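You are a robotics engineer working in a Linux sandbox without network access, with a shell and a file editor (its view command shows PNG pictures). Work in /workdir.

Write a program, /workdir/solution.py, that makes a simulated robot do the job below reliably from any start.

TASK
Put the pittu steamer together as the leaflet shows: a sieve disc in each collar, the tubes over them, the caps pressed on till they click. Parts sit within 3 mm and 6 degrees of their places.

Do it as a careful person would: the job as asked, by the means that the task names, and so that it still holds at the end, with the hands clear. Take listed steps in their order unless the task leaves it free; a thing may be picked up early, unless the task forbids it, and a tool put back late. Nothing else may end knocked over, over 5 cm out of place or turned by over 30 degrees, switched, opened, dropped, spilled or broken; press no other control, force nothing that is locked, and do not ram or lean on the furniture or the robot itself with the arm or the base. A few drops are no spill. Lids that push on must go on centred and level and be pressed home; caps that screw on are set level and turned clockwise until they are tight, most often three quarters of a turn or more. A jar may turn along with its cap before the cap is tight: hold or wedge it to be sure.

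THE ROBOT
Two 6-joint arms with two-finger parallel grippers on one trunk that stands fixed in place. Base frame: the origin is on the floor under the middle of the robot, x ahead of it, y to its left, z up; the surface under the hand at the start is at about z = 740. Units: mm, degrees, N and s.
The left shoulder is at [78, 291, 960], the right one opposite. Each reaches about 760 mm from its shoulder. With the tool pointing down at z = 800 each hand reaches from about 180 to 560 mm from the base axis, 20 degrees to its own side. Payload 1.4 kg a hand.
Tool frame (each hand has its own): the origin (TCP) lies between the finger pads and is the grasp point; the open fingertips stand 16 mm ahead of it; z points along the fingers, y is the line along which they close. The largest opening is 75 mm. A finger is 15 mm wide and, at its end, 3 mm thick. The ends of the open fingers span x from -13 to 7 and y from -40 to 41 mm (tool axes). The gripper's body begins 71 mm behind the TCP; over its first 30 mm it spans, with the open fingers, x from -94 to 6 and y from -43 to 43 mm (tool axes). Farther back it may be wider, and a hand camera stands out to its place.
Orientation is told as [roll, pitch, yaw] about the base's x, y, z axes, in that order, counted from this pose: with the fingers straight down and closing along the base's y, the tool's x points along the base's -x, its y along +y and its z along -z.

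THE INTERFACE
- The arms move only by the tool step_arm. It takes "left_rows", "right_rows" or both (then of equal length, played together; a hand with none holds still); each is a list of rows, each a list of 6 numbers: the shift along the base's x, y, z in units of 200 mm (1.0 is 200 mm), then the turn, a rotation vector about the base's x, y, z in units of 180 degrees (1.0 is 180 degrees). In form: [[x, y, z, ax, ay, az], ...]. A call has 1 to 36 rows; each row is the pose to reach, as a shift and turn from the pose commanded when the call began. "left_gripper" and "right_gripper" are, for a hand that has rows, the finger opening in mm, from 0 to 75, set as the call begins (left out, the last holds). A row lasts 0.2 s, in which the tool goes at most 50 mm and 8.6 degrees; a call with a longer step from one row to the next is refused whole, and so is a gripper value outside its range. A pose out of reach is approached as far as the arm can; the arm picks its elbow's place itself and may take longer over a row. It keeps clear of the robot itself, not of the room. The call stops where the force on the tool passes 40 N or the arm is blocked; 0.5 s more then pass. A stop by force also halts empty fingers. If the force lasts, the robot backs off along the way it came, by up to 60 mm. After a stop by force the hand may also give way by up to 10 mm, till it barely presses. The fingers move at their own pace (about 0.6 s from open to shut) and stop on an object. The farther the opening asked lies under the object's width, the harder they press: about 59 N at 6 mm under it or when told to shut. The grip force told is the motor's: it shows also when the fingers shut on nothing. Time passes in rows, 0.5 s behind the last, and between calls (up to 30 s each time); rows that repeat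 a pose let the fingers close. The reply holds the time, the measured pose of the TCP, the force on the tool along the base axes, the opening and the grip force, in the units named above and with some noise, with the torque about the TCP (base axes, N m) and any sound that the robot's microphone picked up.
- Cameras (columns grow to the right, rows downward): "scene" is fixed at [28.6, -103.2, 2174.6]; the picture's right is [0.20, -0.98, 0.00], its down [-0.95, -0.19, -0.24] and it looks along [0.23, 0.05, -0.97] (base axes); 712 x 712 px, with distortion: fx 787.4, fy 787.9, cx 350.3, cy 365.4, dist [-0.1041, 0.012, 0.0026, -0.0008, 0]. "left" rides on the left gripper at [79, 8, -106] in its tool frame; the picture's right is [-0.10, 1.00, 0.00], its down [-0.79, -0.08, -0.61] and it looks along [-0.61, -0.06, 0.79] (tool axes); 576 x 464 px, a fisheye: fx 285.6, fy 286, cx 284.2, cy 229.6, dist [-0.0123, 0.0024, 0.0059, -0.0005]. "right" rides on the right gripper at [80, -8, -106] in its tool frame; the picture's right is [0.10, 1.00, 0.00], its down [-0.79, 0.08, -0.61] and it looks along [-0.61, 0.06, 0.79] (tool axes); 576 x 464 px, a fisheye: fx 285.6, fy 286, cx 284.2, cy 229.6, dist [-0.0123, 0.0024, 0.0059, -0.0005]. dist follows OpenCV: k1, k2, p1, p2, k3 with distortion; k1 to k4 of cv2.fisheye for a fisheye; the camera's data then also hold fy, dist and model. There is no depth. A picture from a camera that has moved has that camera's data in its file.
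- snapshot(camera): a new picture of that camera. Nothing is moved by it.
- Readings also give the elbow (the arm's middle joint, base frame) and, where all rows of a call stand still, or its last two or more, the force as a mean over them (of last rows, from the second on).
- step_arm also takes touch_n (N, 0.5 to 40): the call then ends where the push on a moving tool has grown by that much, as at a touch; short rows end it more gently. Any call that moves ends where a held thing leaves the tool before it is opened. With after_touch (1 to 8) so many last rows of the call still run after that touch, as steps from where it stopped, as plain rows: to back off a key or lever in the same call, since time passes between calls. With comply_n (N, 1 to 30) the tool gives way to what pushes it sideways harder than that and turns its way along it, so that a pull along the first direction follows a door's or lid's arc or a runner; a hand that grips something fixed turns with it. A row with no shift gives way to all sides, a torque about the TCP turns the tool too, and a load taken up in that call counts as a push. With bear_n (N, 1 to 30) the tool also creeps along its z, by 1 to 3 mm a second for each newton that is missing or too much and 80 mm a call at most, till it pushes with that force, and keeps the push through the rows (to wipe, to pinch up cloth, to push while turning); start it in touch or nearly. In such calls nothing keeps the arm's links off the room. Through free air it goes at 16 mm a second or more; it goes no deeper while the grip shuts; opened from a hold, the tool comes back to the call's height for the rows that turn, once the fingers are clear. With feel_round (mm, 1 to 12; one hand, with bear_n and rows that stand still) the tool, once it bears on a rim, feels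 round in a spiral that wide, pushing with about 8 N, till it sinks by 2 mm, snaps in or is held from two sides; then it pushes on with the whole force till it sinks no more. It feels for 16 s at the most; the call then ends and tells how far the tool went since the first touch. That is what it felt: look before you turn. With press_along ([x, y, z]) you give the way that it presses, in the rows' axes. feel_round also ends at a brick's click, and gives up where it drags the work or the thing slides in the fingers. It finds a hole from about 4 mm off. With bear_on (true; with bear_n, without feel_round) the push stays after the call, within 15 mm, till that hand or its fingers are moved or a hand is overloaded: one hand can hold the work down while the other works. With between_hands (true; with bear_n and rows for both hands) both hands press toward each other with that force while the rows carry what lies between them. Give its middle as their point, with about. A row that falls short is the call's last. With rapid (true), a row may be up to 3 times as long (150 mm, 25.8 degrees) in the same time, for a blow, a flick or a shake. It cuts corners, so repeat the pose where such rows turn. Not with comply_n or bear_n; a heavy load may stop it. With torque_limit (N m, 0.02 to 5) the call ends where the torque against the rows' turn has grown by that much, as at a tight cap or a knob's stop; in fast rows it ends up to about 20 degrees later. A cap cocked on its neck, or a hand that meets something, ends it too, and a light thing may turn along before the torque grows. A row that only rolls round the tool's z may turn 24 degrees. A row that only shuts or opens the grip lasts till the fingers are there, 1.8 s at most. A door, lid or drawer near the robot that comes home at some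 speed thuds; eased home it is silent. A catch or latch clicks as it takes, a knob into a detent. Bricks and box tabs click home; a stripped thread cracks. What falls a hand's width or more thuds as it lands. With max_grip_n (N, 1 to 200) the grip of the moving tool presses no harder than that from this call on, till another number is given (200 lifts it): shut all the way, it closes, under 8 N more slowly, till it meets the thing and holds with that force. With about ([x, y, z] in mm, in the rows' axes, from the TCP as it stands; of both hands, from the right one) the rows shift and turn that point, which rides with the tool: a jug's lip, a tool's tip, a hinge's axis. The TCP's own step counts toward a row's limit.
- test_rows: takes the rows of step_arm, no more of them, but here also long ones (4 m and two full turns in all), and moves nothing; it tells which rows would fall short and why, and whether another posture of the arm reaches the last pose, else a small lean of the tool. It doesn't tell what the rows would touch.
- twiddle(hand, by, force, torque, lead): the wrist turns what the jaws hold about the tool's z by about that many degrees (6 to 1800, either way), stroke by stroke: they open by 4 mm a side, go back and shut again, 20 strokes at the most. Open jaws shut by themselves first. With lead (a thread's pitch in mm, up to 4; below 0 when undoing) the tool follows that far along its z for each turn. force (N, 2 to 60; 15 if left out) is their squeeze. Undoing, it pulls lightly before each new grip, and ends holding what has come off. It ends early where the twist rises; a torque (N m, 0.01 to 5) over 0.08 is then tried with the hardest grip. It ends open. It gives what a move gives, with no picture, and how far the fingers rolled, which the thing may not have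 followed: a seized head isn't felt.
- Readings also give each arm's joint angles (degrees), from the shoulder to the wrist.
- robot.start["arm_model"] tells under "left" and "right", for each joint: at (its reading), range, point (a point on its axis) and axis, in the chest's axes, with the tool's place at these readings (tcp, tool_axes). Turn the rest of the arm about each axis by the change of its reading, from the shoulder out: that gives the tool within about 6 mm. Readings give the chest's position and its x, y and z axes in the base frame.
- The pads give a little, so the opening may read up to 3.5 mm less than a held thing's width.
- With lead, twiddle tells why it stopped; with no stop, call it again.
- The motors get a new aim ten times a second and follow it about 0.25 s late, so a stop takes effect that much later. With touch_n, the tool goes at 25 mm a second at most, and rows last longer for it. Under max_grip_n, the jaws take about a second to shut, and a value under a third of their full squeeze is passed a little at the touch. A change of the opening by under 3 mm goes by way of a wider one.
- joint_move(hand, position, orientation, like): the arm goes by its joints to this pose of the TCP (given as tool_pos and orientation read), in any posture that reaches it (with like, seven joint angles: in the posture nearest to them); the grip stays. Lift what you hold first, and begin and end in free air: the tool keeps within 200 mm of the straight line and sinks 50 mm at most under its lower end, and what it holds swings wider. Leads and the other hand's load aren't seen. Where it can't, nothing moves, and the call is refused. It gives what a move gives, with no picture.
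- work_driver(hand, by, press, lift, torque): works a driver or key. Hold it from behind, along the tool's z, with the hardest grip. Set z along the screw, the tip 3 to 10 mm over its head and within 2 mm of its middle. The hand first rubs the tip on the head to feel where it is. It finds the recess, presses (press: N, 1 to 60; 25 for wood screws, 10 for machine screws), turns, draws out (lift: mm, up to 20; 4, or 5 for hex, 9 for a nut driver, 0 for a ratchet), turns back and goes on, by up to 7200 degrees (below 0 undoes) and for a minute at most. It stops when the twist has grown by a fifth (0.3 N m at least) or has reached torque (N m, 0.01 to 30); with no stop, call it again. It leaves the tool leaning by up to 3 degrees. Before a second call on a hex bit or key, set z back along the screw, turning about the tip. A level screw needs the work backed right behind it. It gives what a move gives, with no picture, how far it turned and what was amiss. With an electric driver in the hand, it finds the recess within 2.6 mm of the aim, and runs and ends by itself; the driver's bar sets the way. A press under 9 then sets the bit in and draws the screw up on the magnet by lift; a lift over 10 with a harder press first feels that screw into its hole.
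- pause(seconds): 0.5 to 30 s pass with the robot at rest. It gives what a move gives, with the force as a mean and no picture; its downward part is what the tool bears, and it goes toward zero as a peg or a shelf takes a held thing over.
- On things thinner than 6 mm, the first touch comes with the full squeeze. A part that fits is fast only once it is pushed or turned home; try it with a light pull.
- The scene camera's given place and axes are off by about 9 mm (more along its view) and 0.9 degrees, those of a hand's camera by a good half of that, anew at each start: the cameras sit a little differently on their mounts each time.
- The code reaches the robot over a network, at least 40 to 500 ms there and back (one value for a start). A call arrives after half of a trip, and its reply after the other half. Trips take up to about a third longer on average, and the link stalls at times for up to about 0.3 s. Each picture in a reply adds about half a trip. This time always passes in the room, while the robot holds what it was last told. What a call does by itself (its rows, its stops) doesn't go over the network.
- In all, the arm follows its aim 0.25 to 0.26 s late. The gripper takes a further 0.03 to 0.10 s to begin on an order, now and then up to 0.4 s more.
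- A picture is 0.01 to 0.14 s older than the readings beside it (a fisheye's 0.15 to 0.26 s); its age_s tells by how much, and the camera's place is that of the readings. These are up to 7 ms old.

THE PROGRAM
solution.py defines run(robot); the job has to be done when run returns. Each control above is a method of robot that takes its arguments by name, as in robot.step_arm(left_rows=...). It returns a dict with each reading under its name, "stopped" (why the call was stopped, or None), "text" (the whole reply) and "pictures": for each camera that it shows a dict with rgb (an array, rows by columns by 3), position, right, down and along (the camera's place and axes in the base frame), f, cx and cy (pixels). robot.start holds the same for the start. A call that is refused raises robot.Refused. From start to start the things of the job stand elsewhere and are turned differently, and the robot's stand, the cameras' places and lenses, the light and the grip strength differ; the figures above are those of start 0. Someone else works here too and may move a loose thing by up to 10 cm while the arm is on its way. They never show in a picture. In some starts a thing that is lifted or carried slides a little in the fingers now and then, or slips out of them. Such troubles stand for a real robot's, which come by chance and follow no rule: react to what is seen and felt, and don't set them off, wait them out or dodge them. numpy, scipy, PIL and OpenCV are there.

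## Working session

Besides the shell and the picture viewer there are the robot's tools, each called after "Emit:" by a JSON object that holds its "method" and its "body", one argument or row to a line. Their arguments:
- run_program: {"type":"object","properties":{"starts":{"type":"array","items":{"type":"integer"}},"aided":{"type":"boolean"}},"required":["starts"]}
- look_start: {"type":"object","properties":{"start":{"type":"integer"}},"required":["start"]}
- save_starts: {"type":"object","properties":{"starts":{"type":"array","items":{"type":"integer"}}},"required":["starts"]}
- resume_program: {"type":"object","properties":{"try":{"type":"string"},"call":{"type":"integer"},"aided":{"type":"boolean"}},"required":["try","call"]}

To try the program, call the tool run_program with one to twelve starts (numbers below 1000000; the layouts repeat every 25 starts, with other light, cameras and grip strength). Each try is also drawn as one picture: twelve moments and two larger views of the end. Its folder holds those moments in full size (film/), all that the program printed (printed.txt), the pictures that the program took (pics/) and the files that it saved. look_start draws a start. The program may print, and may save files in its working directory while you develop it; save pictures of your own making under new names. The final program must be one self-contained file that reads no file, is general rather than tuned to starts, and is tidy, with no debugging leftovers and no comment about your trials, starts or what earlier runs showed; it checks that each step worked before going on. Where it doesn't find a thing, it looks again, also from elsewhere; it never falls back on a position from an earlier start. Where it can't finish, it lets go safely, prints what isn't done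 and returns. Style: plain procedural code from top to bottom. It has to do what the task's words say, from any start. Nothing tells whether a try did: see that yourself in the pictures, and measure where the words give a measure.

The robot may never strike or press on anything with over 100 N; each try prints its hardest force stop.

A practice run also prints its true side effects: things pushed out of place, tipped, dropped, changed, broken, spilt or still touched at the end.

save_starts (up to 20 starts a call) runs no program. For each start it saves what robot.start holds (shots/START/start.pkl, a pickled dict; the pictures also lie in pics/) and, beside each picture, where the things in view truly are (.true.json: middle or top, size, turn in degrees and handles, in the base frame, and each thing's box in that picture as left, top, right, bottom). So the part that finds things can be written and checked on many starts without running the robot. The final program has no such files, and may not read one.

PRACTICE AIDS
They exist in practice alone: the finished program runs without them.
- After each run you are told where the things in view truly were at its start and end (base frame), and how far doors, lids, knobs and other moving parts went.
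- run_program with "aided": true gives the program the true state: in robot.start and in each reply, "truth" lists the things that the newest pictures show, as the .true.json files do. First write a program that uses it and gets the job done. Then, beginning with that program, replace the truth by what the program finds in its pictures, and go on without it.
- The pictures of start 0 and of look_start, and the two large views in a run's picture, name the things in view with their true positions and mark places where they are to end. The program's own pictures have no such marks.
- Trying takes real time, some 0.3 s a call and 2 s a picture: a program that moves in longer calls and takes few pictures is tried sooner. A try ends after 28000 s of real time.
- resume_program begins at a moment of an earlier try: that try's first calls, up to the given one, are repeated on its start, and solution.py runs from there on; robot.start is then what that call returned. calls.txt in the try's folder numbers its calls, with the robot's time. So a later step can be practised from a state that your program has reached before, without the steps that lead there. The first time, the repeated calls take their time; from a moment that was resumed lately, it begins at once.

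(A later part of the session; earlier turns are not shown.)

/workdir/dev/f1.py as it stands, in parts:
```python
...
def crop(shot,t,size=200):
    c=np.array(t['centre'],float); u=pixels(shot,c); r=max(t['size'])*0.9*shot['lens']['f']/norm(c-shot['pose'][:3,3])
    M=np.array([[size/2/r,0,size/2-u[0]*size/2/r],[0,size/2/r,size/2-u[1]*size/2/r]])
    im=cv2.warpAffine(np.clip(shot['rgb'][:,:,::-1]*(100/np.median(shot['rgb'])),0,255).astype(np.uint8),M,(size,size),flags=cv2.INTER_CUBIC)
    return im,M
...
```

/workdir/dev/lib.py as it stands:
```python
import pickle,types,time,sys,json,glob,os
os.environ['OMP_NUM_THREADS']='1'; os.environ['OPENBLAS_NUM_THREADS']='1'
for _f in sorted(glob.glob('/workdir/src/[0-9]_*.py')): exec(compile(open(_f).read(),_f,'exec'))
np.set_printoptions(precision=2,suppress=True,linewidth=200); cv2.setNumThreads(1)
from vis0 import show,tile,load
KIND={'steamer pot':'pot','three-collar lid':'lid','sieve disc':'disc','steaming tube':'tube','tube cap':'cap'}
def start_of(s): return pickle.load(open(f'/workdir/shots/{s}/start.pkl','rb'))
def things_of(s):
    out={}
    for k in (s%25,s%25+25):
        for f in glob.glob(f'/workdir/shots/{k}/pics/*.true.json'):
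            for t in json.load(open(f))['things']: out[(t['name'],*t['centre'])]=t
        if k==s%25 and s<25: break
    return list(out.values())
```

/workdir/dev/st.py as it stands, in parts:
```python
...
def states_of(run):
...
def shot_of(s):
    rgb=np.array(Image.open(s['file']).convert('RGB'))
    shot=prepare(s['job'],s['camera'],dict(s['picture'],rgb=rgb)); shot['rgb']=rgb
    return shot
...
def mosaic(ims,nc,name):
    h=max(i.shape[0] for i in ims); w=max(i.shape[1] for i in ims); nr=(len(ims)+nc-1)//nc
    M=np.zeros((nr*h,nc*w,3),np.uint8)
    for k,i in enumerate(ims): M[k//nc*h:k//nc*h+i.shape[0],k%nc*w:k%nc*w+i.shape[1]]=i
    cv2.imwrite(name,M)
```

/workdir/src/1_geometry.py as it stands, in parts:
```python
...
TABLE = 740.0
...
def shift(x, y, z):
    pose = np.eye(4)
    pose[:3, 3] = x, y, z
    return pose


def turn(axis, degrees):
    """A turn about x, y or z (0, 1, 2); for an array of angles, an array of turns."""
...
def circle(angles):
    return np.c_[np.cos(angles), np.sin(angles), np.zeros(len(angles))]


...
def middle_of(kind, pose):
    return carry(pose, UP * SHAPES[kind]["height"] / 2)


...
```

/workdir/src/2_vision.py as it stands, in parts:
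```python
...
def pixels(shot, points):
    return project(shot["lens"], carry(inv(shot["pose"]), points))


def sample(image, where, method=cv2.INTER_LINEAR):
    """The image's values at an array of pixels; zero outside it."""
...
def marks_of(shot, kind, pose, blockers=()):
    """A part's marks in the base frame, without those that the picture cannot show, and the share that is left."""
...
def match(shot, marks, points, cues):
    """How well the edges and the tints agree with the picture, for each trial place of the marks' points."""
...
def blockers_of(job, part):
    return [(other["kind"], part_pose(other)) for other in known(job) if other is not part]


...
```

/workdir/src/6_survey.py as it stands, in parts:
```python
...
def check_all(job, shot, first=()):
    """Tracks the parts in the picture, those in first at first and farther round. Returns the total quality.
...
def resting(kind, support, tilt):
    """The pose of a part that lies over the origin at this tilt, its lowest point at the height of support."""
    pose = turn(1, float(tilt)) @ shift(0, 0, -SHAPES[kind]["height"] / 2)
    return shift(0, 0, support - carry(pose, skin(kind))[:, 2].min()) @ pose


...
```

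View /tmp/a.png

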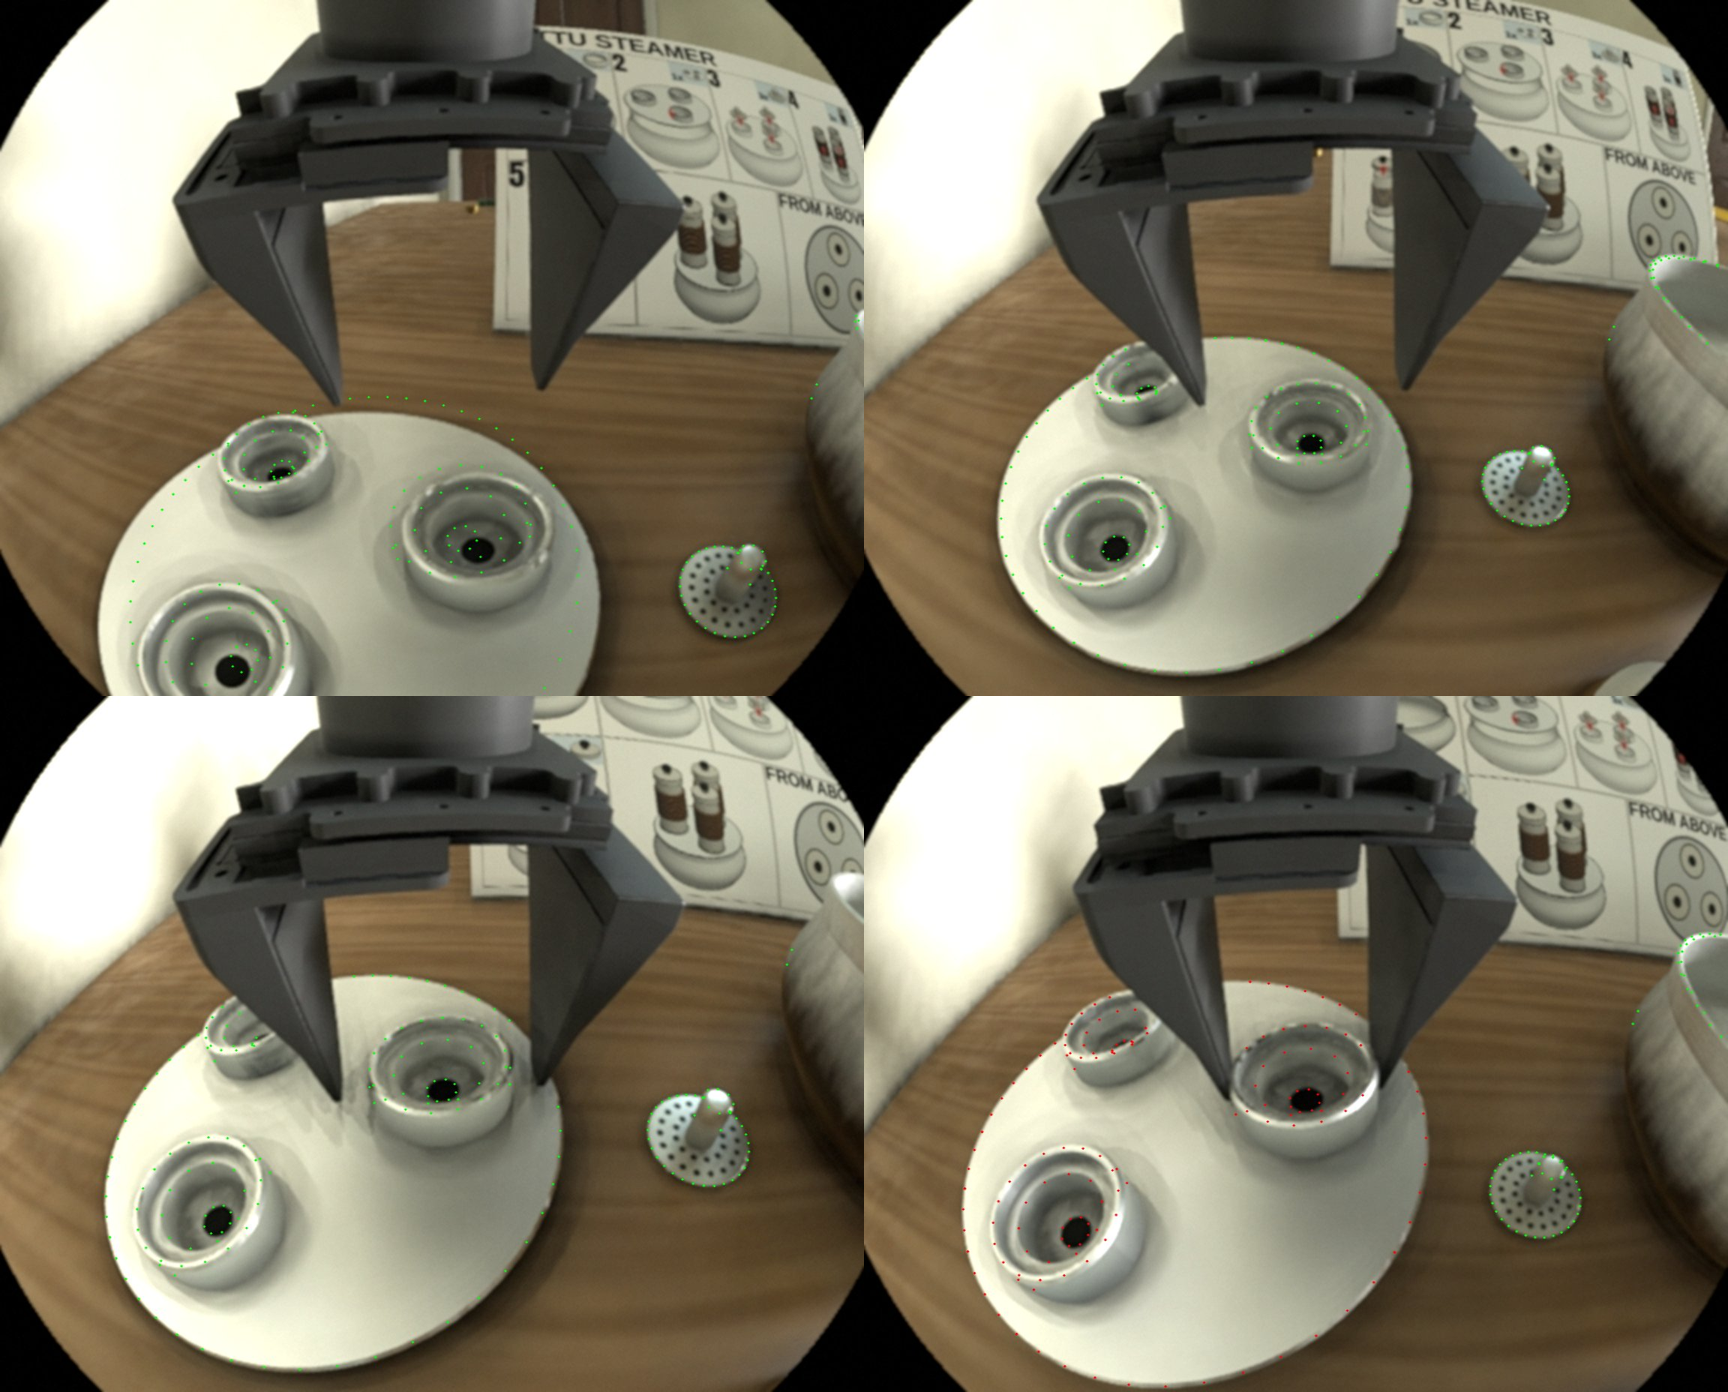

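```bash
cd /workdir; cat dev/f2.py dev/x5.py dev/ed.py; ls -d runs/016* runs/017*; for d in runs/016_* runs/017_*; do echo $d; grep -E "DROP|drop" $d/dev.txt | cut -c1-200; done
```

```text
from st import *
from f1 import odd, crop
def draw(shot,kind,pose,t):
    im,M=crop(shot,t,180); marks=marks_of(shot,kind,pose)[0]
    for u in pixels(shot,marks[marks[:,7]==0,:3]): v=M@np.r_[u,1]; cv2.circle(im,(int(v[0]),int(v[1])),1,(0,255,0),-1)
    return im
def one(run):
    S=[s for s in states_of(run) if s['caller']=='assemble'][-7:]
    S=S[[s['camera'] for s in S].index('scene'):]; shots=[]
    for s in S:
        shot=shot_of(s); check_all(s['job'],shot); shots.append(shot)
    job=S[-1]['job']; T={tuple(t['centre']):t for s in S for t in odd(s)}; ims=[]
    for shot in shots[:1]: shot['pose']=camera_pose(job,'scene')
    for p in job['parts']: p['hunts']=0
    for shot in shots: discover(job,shot)
    print(run,'missing',[p['kind'] for p in missing(job)],'truth',[(KIND[t['name']],t['centre'],t['tilt'],t['yaw']) for t in T.values()])
    for part in missing(job):
        t0=time.time(); hunt(job,shots,part); k=part['kind']; c,f=job['fits']
        print('  ',k,f'{time.time()-t0:.0f}s',[(round(float(sc),2),*middle_of(k,p).round().astype(int).tolist(),round(tilt_of(p)),round(untwisted(p)[1])) for p,sc in sorted(f,key=lambda x:-x[1])[:9]],flush=True)
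        if part['pose'] is not None:
            t=dict(centre=middle_of(k,part['pose']),size=[2*SHAPES[k]['radius'],SHAPES[k]['height']])
            ims+=[draw(shot,k,part['pose'],t) for shot in sorted(shots,key=lambda s:-(marks_of(s,k,part['pose'])[1]>0.6)*s['lens']['f']/norm(s['pose'][:3,3]-t['centre']))[:3]]
    return ims
if __name__=='__main__':
    from multiprocessing import Pool
    mosaic(sum(Pool(2).map(one,sys.argv[1:],1),[]),9,'/tmp/a.png')

# experiment: tip parts over on the table, or drop them on the lid, and take pictures
def truths(job, kind):
    job["robot"].snapshot(camera="scene")
    return [t for t in _LOG["rec"].truth if _NAMES.get(t["name"]) == kind]
def close_views(job, point):
    for hand, arm in job["arms"].items():
        for lean, back in ((20, 110), (35, 70)):
            pose = aim(point, bearing_of(hand, point), lean) @ shift(0, 0, -back)
            j = joints_for(arm, pose)
            if j is not None and clearance(job, arm, j[None], 75)[0] > 20 and travel(job, arm, pose, 75):
                observe(job, hand)
        park(job)
def tube_drops(job, rng):
    site = known(job, "pot")[0]["pose"][:2, 3]
    for n in range(12):
        take_stock(job)
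        if not loose(job, "tube"): return
        plan = cheapest(plan_aside(job, p, site) for p in loose(job, "tube"))
        if plan is NO_PLAN or not pick(job, plan): continue
        arm, part, spot = plan["arm"], plan["part"], seat_place(plan["seat"])
        h, tip, a = rng.choice([110, 160, 210]), (0, 2, 4, 6, 9, 12)[n // 2], rng.uniform(0, 360)
        pose = shift(*(spot + UP * h)) @ turn(2, a) @ turn(1, float(tip)) @ turn(2, -a) @ tool_over(arm, (0, 0, 0), plan["yaw"])
        ok = travel(job, arm, pose); set_jaws(job, arm, 75); give_up(part); park(job)
        log("DROPPED", ok, h, tip, spot.round(), [(t["centre"], t["tilt"]) for t in truths(job, "tube")])
        if any(t["tilt"] > 30 for t in truths(job, "tube")):
            for t in truths(job, "tube"):
                if t["tilt"] > 30: close_views(job, np.array(t["centre"], float))
            return
def assemble(job):
    global give_up
    rng = np.random.default_rng(int(abs(job["robot"].start["left_tool_pos"][0]) * 10))
    mode = min(MODES, key=lambda m: norm(np.array(m[0]) - job["robot"].start["left_tool_pos"]))[1]; on_lid = mode == "lid"
    if mode == "tube": return tube_drops(job, rng)
    if mode == "flip":
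        for g in GRIPS:
            if g["kind"] in ("cap", "disc"): g["leans"] = (45, 52)
    while on_lid and not seated(job, "lid"):
        take_stock(job); plan = plan_next(job, "lid"); log_plan(plan)
        pick(job, plan) and place(job, plan)
    real_give_up, give_up = give_up, lambda part: None
    site = known(job, "pot")[0]["pose"][:2, 3]; fallen = []
    for part in loose(job, "disc") + loose(job, "cap") + loose(job, "tube")[:2 * on_lid]:
        park(job)
        plan = plan_aside(job, part, site if on_lid else np.array([0., 0.]))
        if on_lid: plan = cheapest(plan_move(job, part, [((seated(job, "lid")[0], np.array([0, 0, 40.])), 0)]) for _ in "x")
        log_plan(plan)
        if plan is NO_PLAN or not pick(job, plan): continue
        arm = plan["arm"]; spot = seat_place(plan["seat"])
        if on_lid:
            a, r = rng.uniform(0, 6.28), rng.uniform(0, 95)
            spot = np.r_[site + r * np.array([np.cos(a), np.sin(a)]), 814 + 40 + rng.uniform(10, 50)]
            pose = tool_over(arm, spot, bearing_of(arm["hand"], spot))
        else:
            for k in range(3000):
                a = rng.uniform(0, 360); tip = rng.uniform(35, 50) if part["kind"] == "tube" else rng.uniform(100, 140)
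                at = spot + UP * (40 if part["kind"] == "tube" else rng.uniform(60, 150))
                pose = shift(*at) @ turn(2, a) @ turn(1, tip) @ turn(2, -a) @ tool_over(arm, (0, 0, 0), plan["yaw"] + rng.uniform(-60, 60))
                j = joints_for(arm, pose)
                if j is not None and clearance(job, arm, j[None], 75)[0] > 20: break
        ok = travel(job, arm, pose)
        set_jaws(job, arm, 75); arm["held"] = None
        part.update(arm=None, pose=shift(*spot[:2], TABLE), trust=2)
        forget(job, part, np.eye(6) * 1e-4)
        slide(job, arm, [shift(0, 0, 40) @ tool_pose(arm)]); park(job)
        T = truths(job, part["kind"]); t = min(T, key=lambda t: norm(t["centre"][:2] - spot[:2]))
        log("DROPPED", part["kind"], ok, spot.round(), t)
        part["pose"] = shift(*t["centre"][:2], t["foot_top_z"][0]); fallen.append((part, t))
        part["done"] = True
        if on_lid:
            keep = part["pose"]; part["pose"] = None; observe(job, "scene"); part["pose"] = keep
            close_views(job, np.array(t["centre"], float))
    park(job)
    for part, t in fallen if not on_lid else ():
        close_views(job, np.array(t["centre"], float))
    for part, t in fallen: part["pose"] = None
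    observe(job, "scene")
    for hand, arm in job["arms"].items():
        for view in VIEWS:
            if travel(job, arm, shift(0, 0, 30 * on_lid) @ view_pose(hand, view)): observe(job, hand)
        park(job)
_track = track
def track(job, shot, part, amounts):
    return None if part["done"] and part["kind"] != "lid" else _track(job, shot, part, amounts)
MODES = [([265, 56, 978], 'flip'), ([254, 94, 1029], 'flip'), ([302, 145, 1009], 'tube'), ([304, 131, 979], 'tube'), ([317, 96, 982], 'lid'), ([305, 138, 978], 'lid')]
"""Edit helper: all edits are checked first and written only if every one matches exactly once."""
import glob
_files = {}
def _get(n):
    f = n if '/' in str(n) else glob.glob(f'/workdir/src/{n}_*.py')[0]
    if f not in _files: _files[f] = open(f).read()
    return f
def rep(n, old, new, count=1):
    f = _get(n); assert _files[f].count(old) == count, (f, _files[f].count(old), old[:80])
    _files[f] = _files[f].replace(old, new)
def fun(n, name, new):
    """Replaces the top-level function name (empty new deletes it)."""
    import re
    f = _get(n); m = re.search(r'^def ' + name + r'\(.*?(?=^\S|\Z)', _files[f], re.S | re.M)
    start = m.start(); rest = _files[f][start:]; lines = rest.split('\n'); k = 1
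    while k < len(lines) and (lines[k] == '' or lines[k][0] == ' '): k += 1
    tail = '\n'.join(lines[k:])
    _files[f] = _files[f][:start] + (new.strip('\n') + ('\n\n\n' if tail else '\n') if new.strip() else '') + tail
def save():
    for f, s in _files.items(): compile(s, f, 'exec')
    for f, s in _files.items(): open(f, 'w').write(s)
runs/016_start12
runs/016_start13
runs/016_start17
runs/017_start12
runs/017_start13
runs/017_start17
runs/017_start23
runs/017_start3
runs/017_start8
runs/016_start12
[32 114] DROPPED disc False [310.  50. 740.] {'name': 'sieve disc', 'centre': [276.0, -37.0, 751.0], 'size': [41.0, 41.0, 22.0], 'yaw': 111.0, 'tilt': 0, 'foot_top_z': [740.0, 762.0]}
[43 149] DROPPED disc False [310.  50. 740.] {'name': 'sieve disc', 'centre': [276.0, -37.0, 751.0], 'size': [41.0, 41.0, 22.0], 'yaw': 111.0, 'tilt': 0, 'foot_top_z': [740.0, 762.0]}
[54 180] DROPPED disc False [310.  70. 740.] {'name': 'sieve disc', 'centre': [303.0, 156.0, 751.0], 'size': [41.0, 41.0, 22.0], 'yaw': 125.0, 'tilt': 0, 'foot_top_z': [740.0, 762.0]}
[65 210] DROPPED cap False [310.  50. 740.] {'name': 'tube cap', 'centre': [276.0, -135.0, 755.0], 'size': [59.0, 59.0, 31.0], 'yaw': 125.0, 'tilt': 0, 'foot_top_z': [740.0, 771.0]}
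[76 242] DROPPED cap False [ 490. -370.  740.] {'name': 'tube cap', 'centre': [474.0, -437.0, 755.0], 'size': [59.0, 59.0, 31.0], 'yaw': -18.0, 'tilt': 0, 'foot_top_z': [740.0, 771.0]}
[88 285] DROPPED tube True [ 430. -310.  740.] {'name': 'steaming tube', 'centre': [496.0, -237.0, 770.0], 'size': [60.0, 60.0, 125.0], 'yaw': -35.0, 'tilt': 90, 'foot_top_z': [735.0, 806.0]}
[104 336] DROPPED tube True [ 430. -330.  740.] {'name': 'steaming tube', 'centre': [439.0, -321.0, 802.0], 'size': [60.0, 60.0, 125.0], 'yaw': 164.0, 'tilt': 0, 'foot_top_z': [740.0, 865.0]}
[118 381] DROPPED tube True [ 550. -350.  740.] {'name': 'steaming tube', 'centre': [453.0, -378.0, 770.0], 'size': [60.0, 60.0, 125.0], 'yaw': -75.0, 'tilt': 90, 'foot_top_z': [733.0, 807.0]}
runs/016_start13
[32 105] DROPPED disc False [470. 430. 740.] {'name': 'sieve disc', 'centre': [406.0, 342.0, 751.0], 'size': [41.0, 41.0, 22.0], 'yaw': 52.0, 'tilt': 0, 'foot_top_z': [740.0, 762.0]}
[43 136] DROPPED disc False [470. 430. 740.] {'name': 'sieve disc', 'centre': [407.0, 342.0, 751.0], 'size': [41.0, 41.0, 22.0], 'yaw': 52.0, 'tilt': 0, 'foot_top_z': [740.0, 762.0]}
[57 181] DROPPED disc False [470. 430. 740.] {'name': 'sieve disc', 'centre': [407.0, 342.0, 751.0], 'size': [41.0, 41.0, 22.0], 'yaw': 52.0, 'tilt': 0, 'foot_top_z': [740.0, 762.0]}
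[71 222] DROPPED cap False [ 390. -510.  740.] {'name': 'tube cap', 'centre': [443.0, -404.0, 755.0], 'size': [59.0, 59.0, 31.0], 'yaw': -26.0, 'tilt': 0, 'foot_top_z': [740.0, 771.0]}
[85 264] DROPPED cap False [ 390. -510.  740.] {'name': 'tube cap', 'centre': [443.0, -404.0, 755.0], 'size': [59.0, 59.0, 31.0], 'yaw': -26.0, 'tilt': 0, 'foot_top_z': [740.0, 771.0]}
[98 307] DROPPED tube True [ 390. -510.  740.] {'name': 'steaming tube', 'centre': [389.0, -513.0, 802.0], 'size': [60.0, 60.0, 125.0], 'yaw': 34.0, 'tilt': 0, 'foot_top_z': [740.0, 865.0]}
[111 350] DROPPED tube True [ 550. -350.  740.] {'name': 'steaming tube', 'centre': [494.0, -267.0, 770.0], 'size': [60.0, 60.0, 125.0], 'yaw': -153.0, 'tilt': 90, 'foot_top_z': [737.0, 803.0]}
[124 393] DROPPED tube True [ 550. -370.  740.] {'name': 'steaming tube', 'centre': [481.0, -326.0, 770.0], 'size': [60.0, 60.0, 125.0], 'yaw': 62.0, 'tilt': 90, 'foot_top_z': [738.0, 802.0]}
runs/016_start17
[31 103] DROPPED disc False [350.  70. 740.] {'name': 'sieve disc', 'centre': [334.0, 237.0, 751.0], 'size': [41.0, 41.0, 22.0], 'yaw': -63.0, 'tilt': 0, 'foot_top_z': [740.0, 762.0]}
[43 137] DROPPED disc False [350.  70. 740.] {'name': 'sieve disc', 'centre': [334.0, 236.0, 751.0], 'size': [41.0, 41.0, 22.0], 'yaw': -63.0, 'tilt': 0, 'foot_top_z': [740.0, 762.0]}
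[54 170] DROPPED disc False [350.  70. 740.] {'name': 'sieve disc', 'centre': [334.0, 236.0, 751.0], 'size': [41.0, 41.0, 22.0], 'yaw': -63.0, 'tilt': 0, 'foot_top_z': [740.0, 762.0]}
[66 207] DROPPED cap False [ 490. -510.  740.] {'name': 'tube cap', 'centre': [406.0, -418.0, 755.0], 'size': [59.0, 59.0, 31.0], 'yaw': -70.0, 'tilt': 0, 'foot_top_z': [740.0, 771.0]}
[78 241] DROPPED cap False [ 530. -290.  740.] {'name': 'tube cap', 'centre': [527.0, -310.0, 755.0], 'size': [59.0, 59.0, 31.0], 'yaw': 178.0, 'tilt': 0, 'foot_top_z': [740.0, 771.0]}
[90 281] DROPPED tube True [ 410. -310.  740.] {'name': 'steaming tube', 'centre': [474.0, -217.0, 769.0], 'size': [60.0, 60.0, 125.0], 'yaw': 56.0, 'tilt': 90, 'foot_top_z': [732.0, 806.0]}
[106 337] DROPPED tube True [ 430. -530.  740.] {'name': 'steaming tube', 'centre': [515.0, -396.0, 802.0], 'size': [60.0, 60.0, 125.0], 'yaw': -168.0, 'tilt': 0, 'foot_top_z': [740.0, 865.0]}
[119 384] DROPPED tube True [ 430. -530.  740.] {'name': 'steaming tube', 'centre': [309.0, -653.0, 770.0], 'size': [60.0, 60.0, 125.0], 'yaw': -117.0, 'tilt': 90, 'foot_top_z': [732.0, 808.0]}
runs/017_start12
[36 134] DROPPED disc True [510. 410. 740.] {'name': 'sieve disc', 'centre': [502.0, 418.0, 751.0], 'size': [41.0, 41.0, 22.0], 'yaw': 141.0, 'tilt': 0, 'foot_top_z': [740.0, 762.0]}
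[48 178] DROPPED disc True [310.  10. 740.] {'name': 'sieve disc', 'centre': [364.0, -31.0, 750.0], 'size': [41.0, 41.0, 22.0], 'yaw': -66.0, 'tilt': 128, 'foot_top_z': [725.0, 776.0]}
[62 223] DROPPED disc False [310.  50. 740.] {'name': 'sieve disc', 'centre': [364.0, -31.0, 750.0], 'size': [41.0, 41.0, 22.0], 'yaw': -66.0, 'tilt': 128, 'foot_top_z': [725.0, 776.0]}
[73 256] DROPPED cap False [310.  50. 740.] {'name': 'tube cap', 'centre': [276.0, -135.0, 755.0], 'size': [59.0, 59.0, 31.0], 'yaw': 125.0, 'tilt': 0, 'foot_top_z': [740.0, 771.0]}
[84 290] DROPPED cap False [ 490. -370.  740.] {'name': 'tube cap', 'centre': [467.0, -432.0, 755.0], 'size': [59.0, 59.0, 31.0], 'yaw': -18.0, 'tilt': 0, 'foot_top_z': [740.0, 771.0]}
runs/017_start13
[38 125] DROPPED disc False [ 410. -510.  740.] {'name': 'sieve disc', 'centre': [629.0, -1.0, 751.0], 'size': [41.0, 41.0, 22.0], 'yaw': -12.0, 'tilt': 0, 'foot_top_z': [740.0, 762.0]}
[51 171] DROPPED disc True [470. 430. 740.] {'name': 'sieve disc', 'centre': [560.0, 414.0, 751.0], 'size': [41.0, 41.0, 22.0], 'yaw': -36.0, 'tilt': 128, 'foot_top_z': [727.0, 774.0]}
[64 219] DROPPED cap True [ 390. -510.  740.] {'name': 'tube cap', 'centre': [452.0, -501.0, 757.0], 'size': [59.0, 59.0, 31.0], 'yaw': -142.0, 'tilt': 141, 'foot_top_z': [722.0, 792.0]}
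[79 277] DROPPED cap True [450. 150. 740.] {'name': 'tube cap', 'centre': [359.0, 324.0, 755.0], 'size': [59.0, 59.0, 31.0], 'yaw': 60.0, 'tilt': 0, 'foot_top_z': [740.0, 771.0]}
runs/017_start17
[33 113] DROPPED True 160 0 [ 490. -510.  740.] [([490.0, -513.0, 802.0], 0), ([649.0, -395.0, 802.0], 0), ([321.0, -250.0, 802.0], 0)]
[46 151] DROPPED True 110 0 [ 510. -410.  740.] [([510.0, -412.0, 802.0], 0), ([649.0, -395.0, 802.0], 0), ([321.0, -250.0, 802.0], 0)]
[60 192] DROPPED True 110 2 [ 430. -530.  740.] [([525.0, -502.0, 770.0], 90), ([649.0, -395.0, 802.0], 0), ([321.0, -250.0, 802.0], 0)]
runs/017_start23
[75 218] DROPPED disc True [446.  16. 902.] {'name': 'sieve disc', 'centre': [446.0, 18.0, 835.0], 'size': [41.0, 41.0, 22.0], 'yaw': 108.0, 'tilt': 0, 'foot_top_z': [824.0, 846.0]}
[98 299] DROPPED disc True [442.  40. 889.] {'name': 'sieve disc', 'centre': [452.0, 37.0, 845.0], 'size': [41.0, 41.0, 22.0], 'yaw': 166.0, 'tilt': 24, 'foot_top_z': [823.0, 866.0]}
[122 380] DROPPED disc True [418.  69. 873.] {'name': 'sieve disc', 'centre': [422.0, 69.0, 850.0], 'size': [41.0, 41.0, 22.0], 'yaw': -86.0, 'tilt': 20, 'foot_top_z': [830.0, 869.0]}
[148 463] DROPPED cap True [467.  30. 883.] {'name': 'tube cap', 'centre': [467.0, 34.0, 859.0], 'size': [59.0, 59.0, 31.0], 'yaw': 115.0, 'tilt': 6, 'foot_top_z': [839.0, 878.0]}
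runs/017_start3
[76 228] DROPPED disc True [443.   2. 899.] {'name': 'sieve disc', 'centre': [442.0, 1.0, 835.0], 'size': [41.0, 41.0, 22.0], 'yaw': -69.0, 'tilt': 0, 'foot_top_z': [824.0, 846.0]}
[100 306] DROPPED disc True [416.  14. 890.] {'name': 'sieve disc', 'centre': [410.0, 21.0, 837.0], 'size': [41.0, 41.0, 22.0], 'yaw': 105.0, 'tilt': 3, 'foot_top_z': [824.0, 849.0]}
[124 387] DROPPED disc True [326.   1. 880.] {'name': 'sieve disc', 'centre': [289.0, 5.0, 751.0], 'size': [41.0, 41.0, 22.0], 'yaw': -112.0, 'tilt': 0, 'foot_top_z': [740.0, 762.0]}
[143 457] DROPPED cap True [439. -53. 900.] {'name': 'tube cap', 'centre': [439.0, -58.0, 849.0], 'size': [59.0, 59.0, 31.0], 'yaw': 18.0, 'tilt': 20, 'foot_top_z': [823.0, 875.0]}
[170 543] DROPPED cap True [391.   9. 874.] {'name': 'tube cap', 'centre': [401.0, -1.0, 851.0], 'size': [59.0, 59.0, 31.0], 'yaw': -56.0, 'tilt': 21, 'foot_top_z': [823.0, 878.0]}
runs/017_start8
[33 111] DROPPED False 160 0 [ 330. -630.  740.] [([565.0, -180.0, 802.0], 0), ([590.0, -294.0, 802.0], 0), ([520.0, -396.0, 802.0], 0)]
[50 178] DROPPED True 110 0 [ 330. -630.  740.] [([565.0, -180.0, 802.0], 0), ([590.0, -294.0, 802.0], 0), ([327.0, -589.0, 827.0], 25)]
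[70 248] DROPPED True 110 2 [ 490. -370.  740.] [([578.0, -430.0, 770.0], 90), ([590.0, -294.0, 802.0], 0), ([327.0, -589.0, 827.0], 25)]
```

```bash
cd /workdir/dev; cat f1.py; cat > f3.py <<'EOF'
from st import *
from f1 import odd, crop
run='016_start13'
S=[s for s in states_of(run) if s['caller']=='assemble'][-7:]
S=S[[s['camera'] for s in S].index('scene'):]; ims=[]
for c,h in (((533,-241),119),((483,-325),151)):
  pose=shift(*c,0)@turn(2,float(h))@resting('tube',TABLE,90)
  for s in S:
    shot=shot_of(s); check_all(s['job'],shot)
    marks,share=marks_of(shot,'tube',pose,blockers_of(s['job'],None))
    t=dict(centre=middle_of('tube',pose),size=[60,125])
    im,M=crop(shot,t,240)
    for u in pixels(shot,marks[:,:3]): v=M@np.r_[u,1]; cv2.circle(im,(int(v[0]),int(v[1])),1,(0,255,0),-1)
    ims.append(im)
    if len(marks)>14:
        e=marks[marks[:,7]==0]; v=sample(shot['cues'],pixels(shot,marks[marks[:,7]!=0,:3]))[:,2]
        print(s['camera'],round(share,2),len(marks),match(shot,marks,marks[None,:,:3],shot['cues']),v.mean())
mosaic(ims,len(S),'/tmp/a.png')
EOF
python f3.py
```

```text
from st import *
def odd(s): return [t for t in s['truth'] or [] if t['name'] in KIND and KIND[t['name']] in ('disc','cap','tube') and (t['tilt']>30 or t['foot_top_z'][0]>800) and t['centre'][2]>700]
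def crop(shot,t,size=200):
    c=np.array(t['centre'],float); u=pixels(shot,c); r=max(t['size'])*0.9*shot['lens']['f']/norm(c-shot['pose'][:3,3])
    M=np.array([[size/2/r,0,size/2-u[0]*size/2/r],[0,size/2/r,size/2-u[1]*size/2/r]])
    im=cv2.warpAffine(np.clip(shot['rgb'][:,:,::-1]*(100/np.median(shot['rgb'])),0,255).astype(np.uint8),M,(size,size),flags=cv2.INTER_CUBIC)
    return im,M
if __name__=='__main__':
    ims=[]
    for run in ('017_start12','017_start13','016_start13','017_start17','017_start3','017_start23'):
        seen={}
        for s in states_of(run):
            if s['caller'] not in ('close_views','assemble'): continue
            shot=None
            for t in odd(s):
                shot=shot or shot_of(s); d=norm(np.array(t['centre'])-shot['pose'][:3,3])
                key=(t['name'],round(t['centre'][0]/12),round(t['centre'][1]/12),s['camera']=='scene')
                if (s['camera']=='scene' or d<260) and seen.get(key,0)<(1 if s['camera']=='scene' or run[-2:] in('t3','23') else 2) and sample(shot['mask'],pixels(shot,np.array([t['centre']],float)))[0]>0.9:
                    seen[key]=seen.get(key,0)+1; im=crop(shot,t,180)[0]; cv2.putText(im,f"{run[2:3]}_{run[9:]} {s['i']} t{t['tilt']}",(2,12),0,0.4,(0,255,255),1); ims.append(im)
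    mosaic(ims,8,'/tmp/a.png'); print(len(ims))
scene 1.0 106 [0.64] 0.8137417
left 0.32 32 [0.05] -0.8302633
left 0.48 48 [0.22] -0.012706953
right 0.9 81 [0.56] 0.9349257
right 0.89 80 [0.53] 0.8713447
right 1.0 90 [0.66] 0.8370193
scene 1.0 106 [0.46] 0.48985794
left 1.0 104 [0.22] 0.12532865
right 1.0 104 [0.58] 0.63823426
right 1.0 104 [0.57] 0.58983725
right 0.63 66 [0.56] 0.60644186
```

View /tmp/a.png

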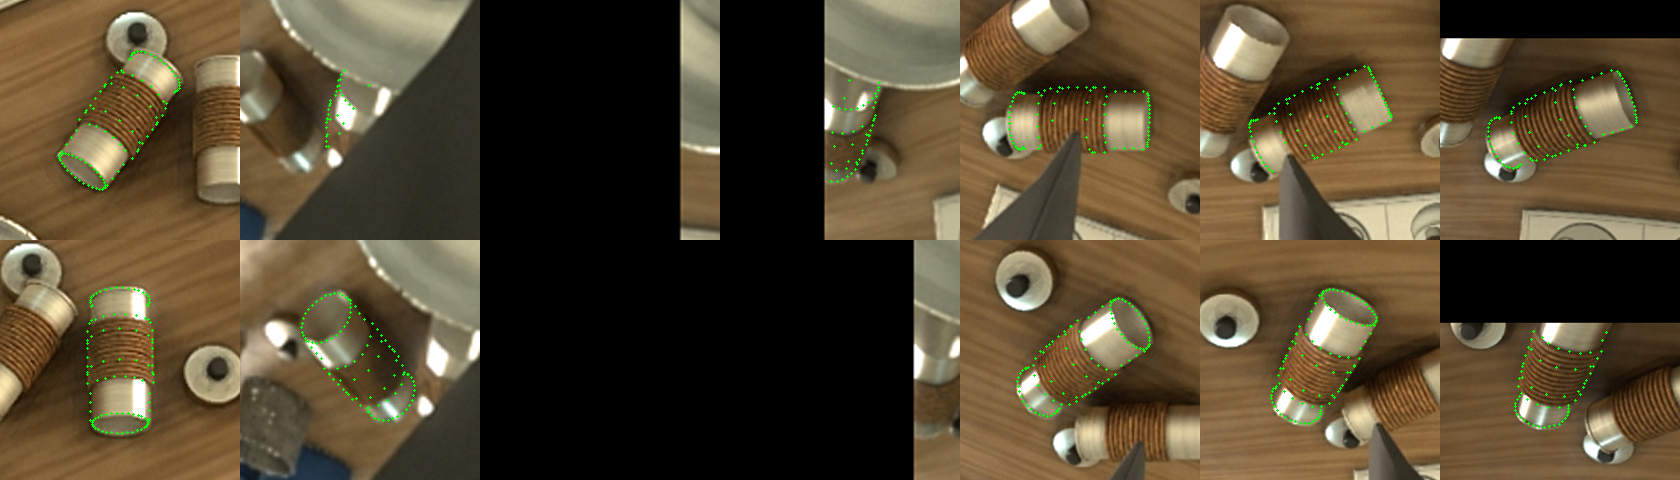

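```bash
cd /workdir/dev; wc -l replay.py play.py; cat replay.py | head -60; ls -d ../runs/01[3-8]* | wc -l; ls ../runs/018_start201 | grep -v '^o'; df -h /workdir | tail -1
```

```text
  52 replay.py
  33 play.py
  85 total
"""Replays the vision and the filter over a recorded run."""
import lib
from lib import *
from PIL import Image
VERB=[0]; np.set_printoptions(precision=2,suppress=True,linewidth=220)
def log(*a,level=1):
    if level<=VERB[0]: print(*a)
lib.log=log
SEAT=dict(lid=74.,disc=21.,tube=10.,cap=114.)
def load_run(run):
    d=f'/workdir/runs/{run}'; L=pickle.load(open(d+'/log.pkl','rb'))
    if os.path.exists(d+'/start.pkl'):
        st=pickle.load(open(d+'/start.pkl','rb'))
        for c,p in st['pictures'].items(): p['rgb']=np.array(Image.open(f'{d}/pics/000_{c}.png').convert('RGB'))
    else: st=start_of(int(run.split('start')[1]))
    files=sorted([f for f in glob.glob(d+'/pics/*.png') if not os.path.basename(f).startswith('000')],key=lambda f:int(os.path.basename(f).split('_')[0]))
    snaps=[i for i,(n,k,r) in enumerate(L) if n=='snapshot']
    return st,L,dict(zip(snaps,files))
def true_foot(part,truth):
    T=[t for t in truth or [] if KIND.get(t['name'])==part['kind']]
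    if not T: return None
    h=SHAPES[part['kind']]['height']/2; m=carry(part_pose(part),UP*h)
    t=min(T,key=lambda t:norm(m-t['centre']))
    return m-t['centre'],t['tilt']
def replay(run,on_shot,upto=10**9):
    st,L,files=load_run(run)
    class R: pass
    r=R(); r.start=st; job=begin(r)
    for hand in SIDE: fit_mount(job,prepare(job,hand,st['pictures'][hand],True))
    for i,(n,k,rep) in enumerate(L[:upto]):
        if n=='snapshot':
            c=k['camera']; pic=dict(rep['pictures'][c],rgb=np.array(Image.open(files[i]).convert('RGB')))
            on_shot(job,i+1,c,pic,rep.get('truth')); continue
        if 'left_tool_pos' not in rep: continue
        hand=next((h for h in SIDE if h+'_gripper' in k),None); arm=job['arms'].get(hand)
        if hand and k[hand+'_gripper']>0 and arm['held'] is not None:
            part=arm['held']; foot=part_pose(part)[:3,3]
            seats=[(None,foot)] if foot[2]<TABLE+15 else [(p,UP*SEAT[part['kind']]+c) for p in known(job,dict(lid='pot',disc='lid',tube='lid',cap='tube')[part['kind']]) for c in (COLLARS if p['kind']=='lid' else [np.zeros(3)])]
            let_go(job,arm,min(seats,key=lambda s:norm(seat_pose(s)[:3,3]-foot)))
        note(job,rep)
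        if hand and k[hand+'_gripper']==0 and arm['held'] is None and arm['opening']>2:
            tool=tool_pose(arm); part=min([p for p in known(job) if p['arm'] is None and not any(q['seat'] and q['seat'][0] is p for q in known(job))],key=lambda p:abs(norm(p['pose'][:2,3]-tool[:2,3])-GRIPS[p['kind']]['out']))
            y=(inv(tool)@part['pose'])[1,3]
            take_hold(job,arm,part,-np.sign(y) if GRIPS[part['kind']]['out'] else 0)
    return job
def draw(job,shot,rgb,name):
    im=np.clip(rgb[:,:,::-1]*(100/np.median(rgb)),0,255).astype(np.uint8); im=cv2.resize(im,None,fx=2,fy=2,interpolation=cv2.INTER_CUBIC)
    shot['pose']=camera_pose(job,shot['camera'])
    for part in known(job):
        marks=marks_of(shot,part['kind'],part_pose(part),blockers_of(job,part))[0]
        for u in pixels(shot,marks[marks[:,7]==0,:3]): cv2.circle(im,(int((u[0]*2+.5)*8),int((u[1]*2+.5)*8)),10,(0,255,0) if part['arm'] is None else (0,0,255),-1,cv2.LINE_AA,3)
    cv2.imwrite(name,im[::-1,::-1] if shot['camera']!='scene' else im)
46
calls.txt
dev.txt
film
film.png
log.pkl
map.png
maps.npz
pics
printed.txt
solution.py
start.pkl
states.pks
/dev/vda        252G  4.9G   77G   6% /
```

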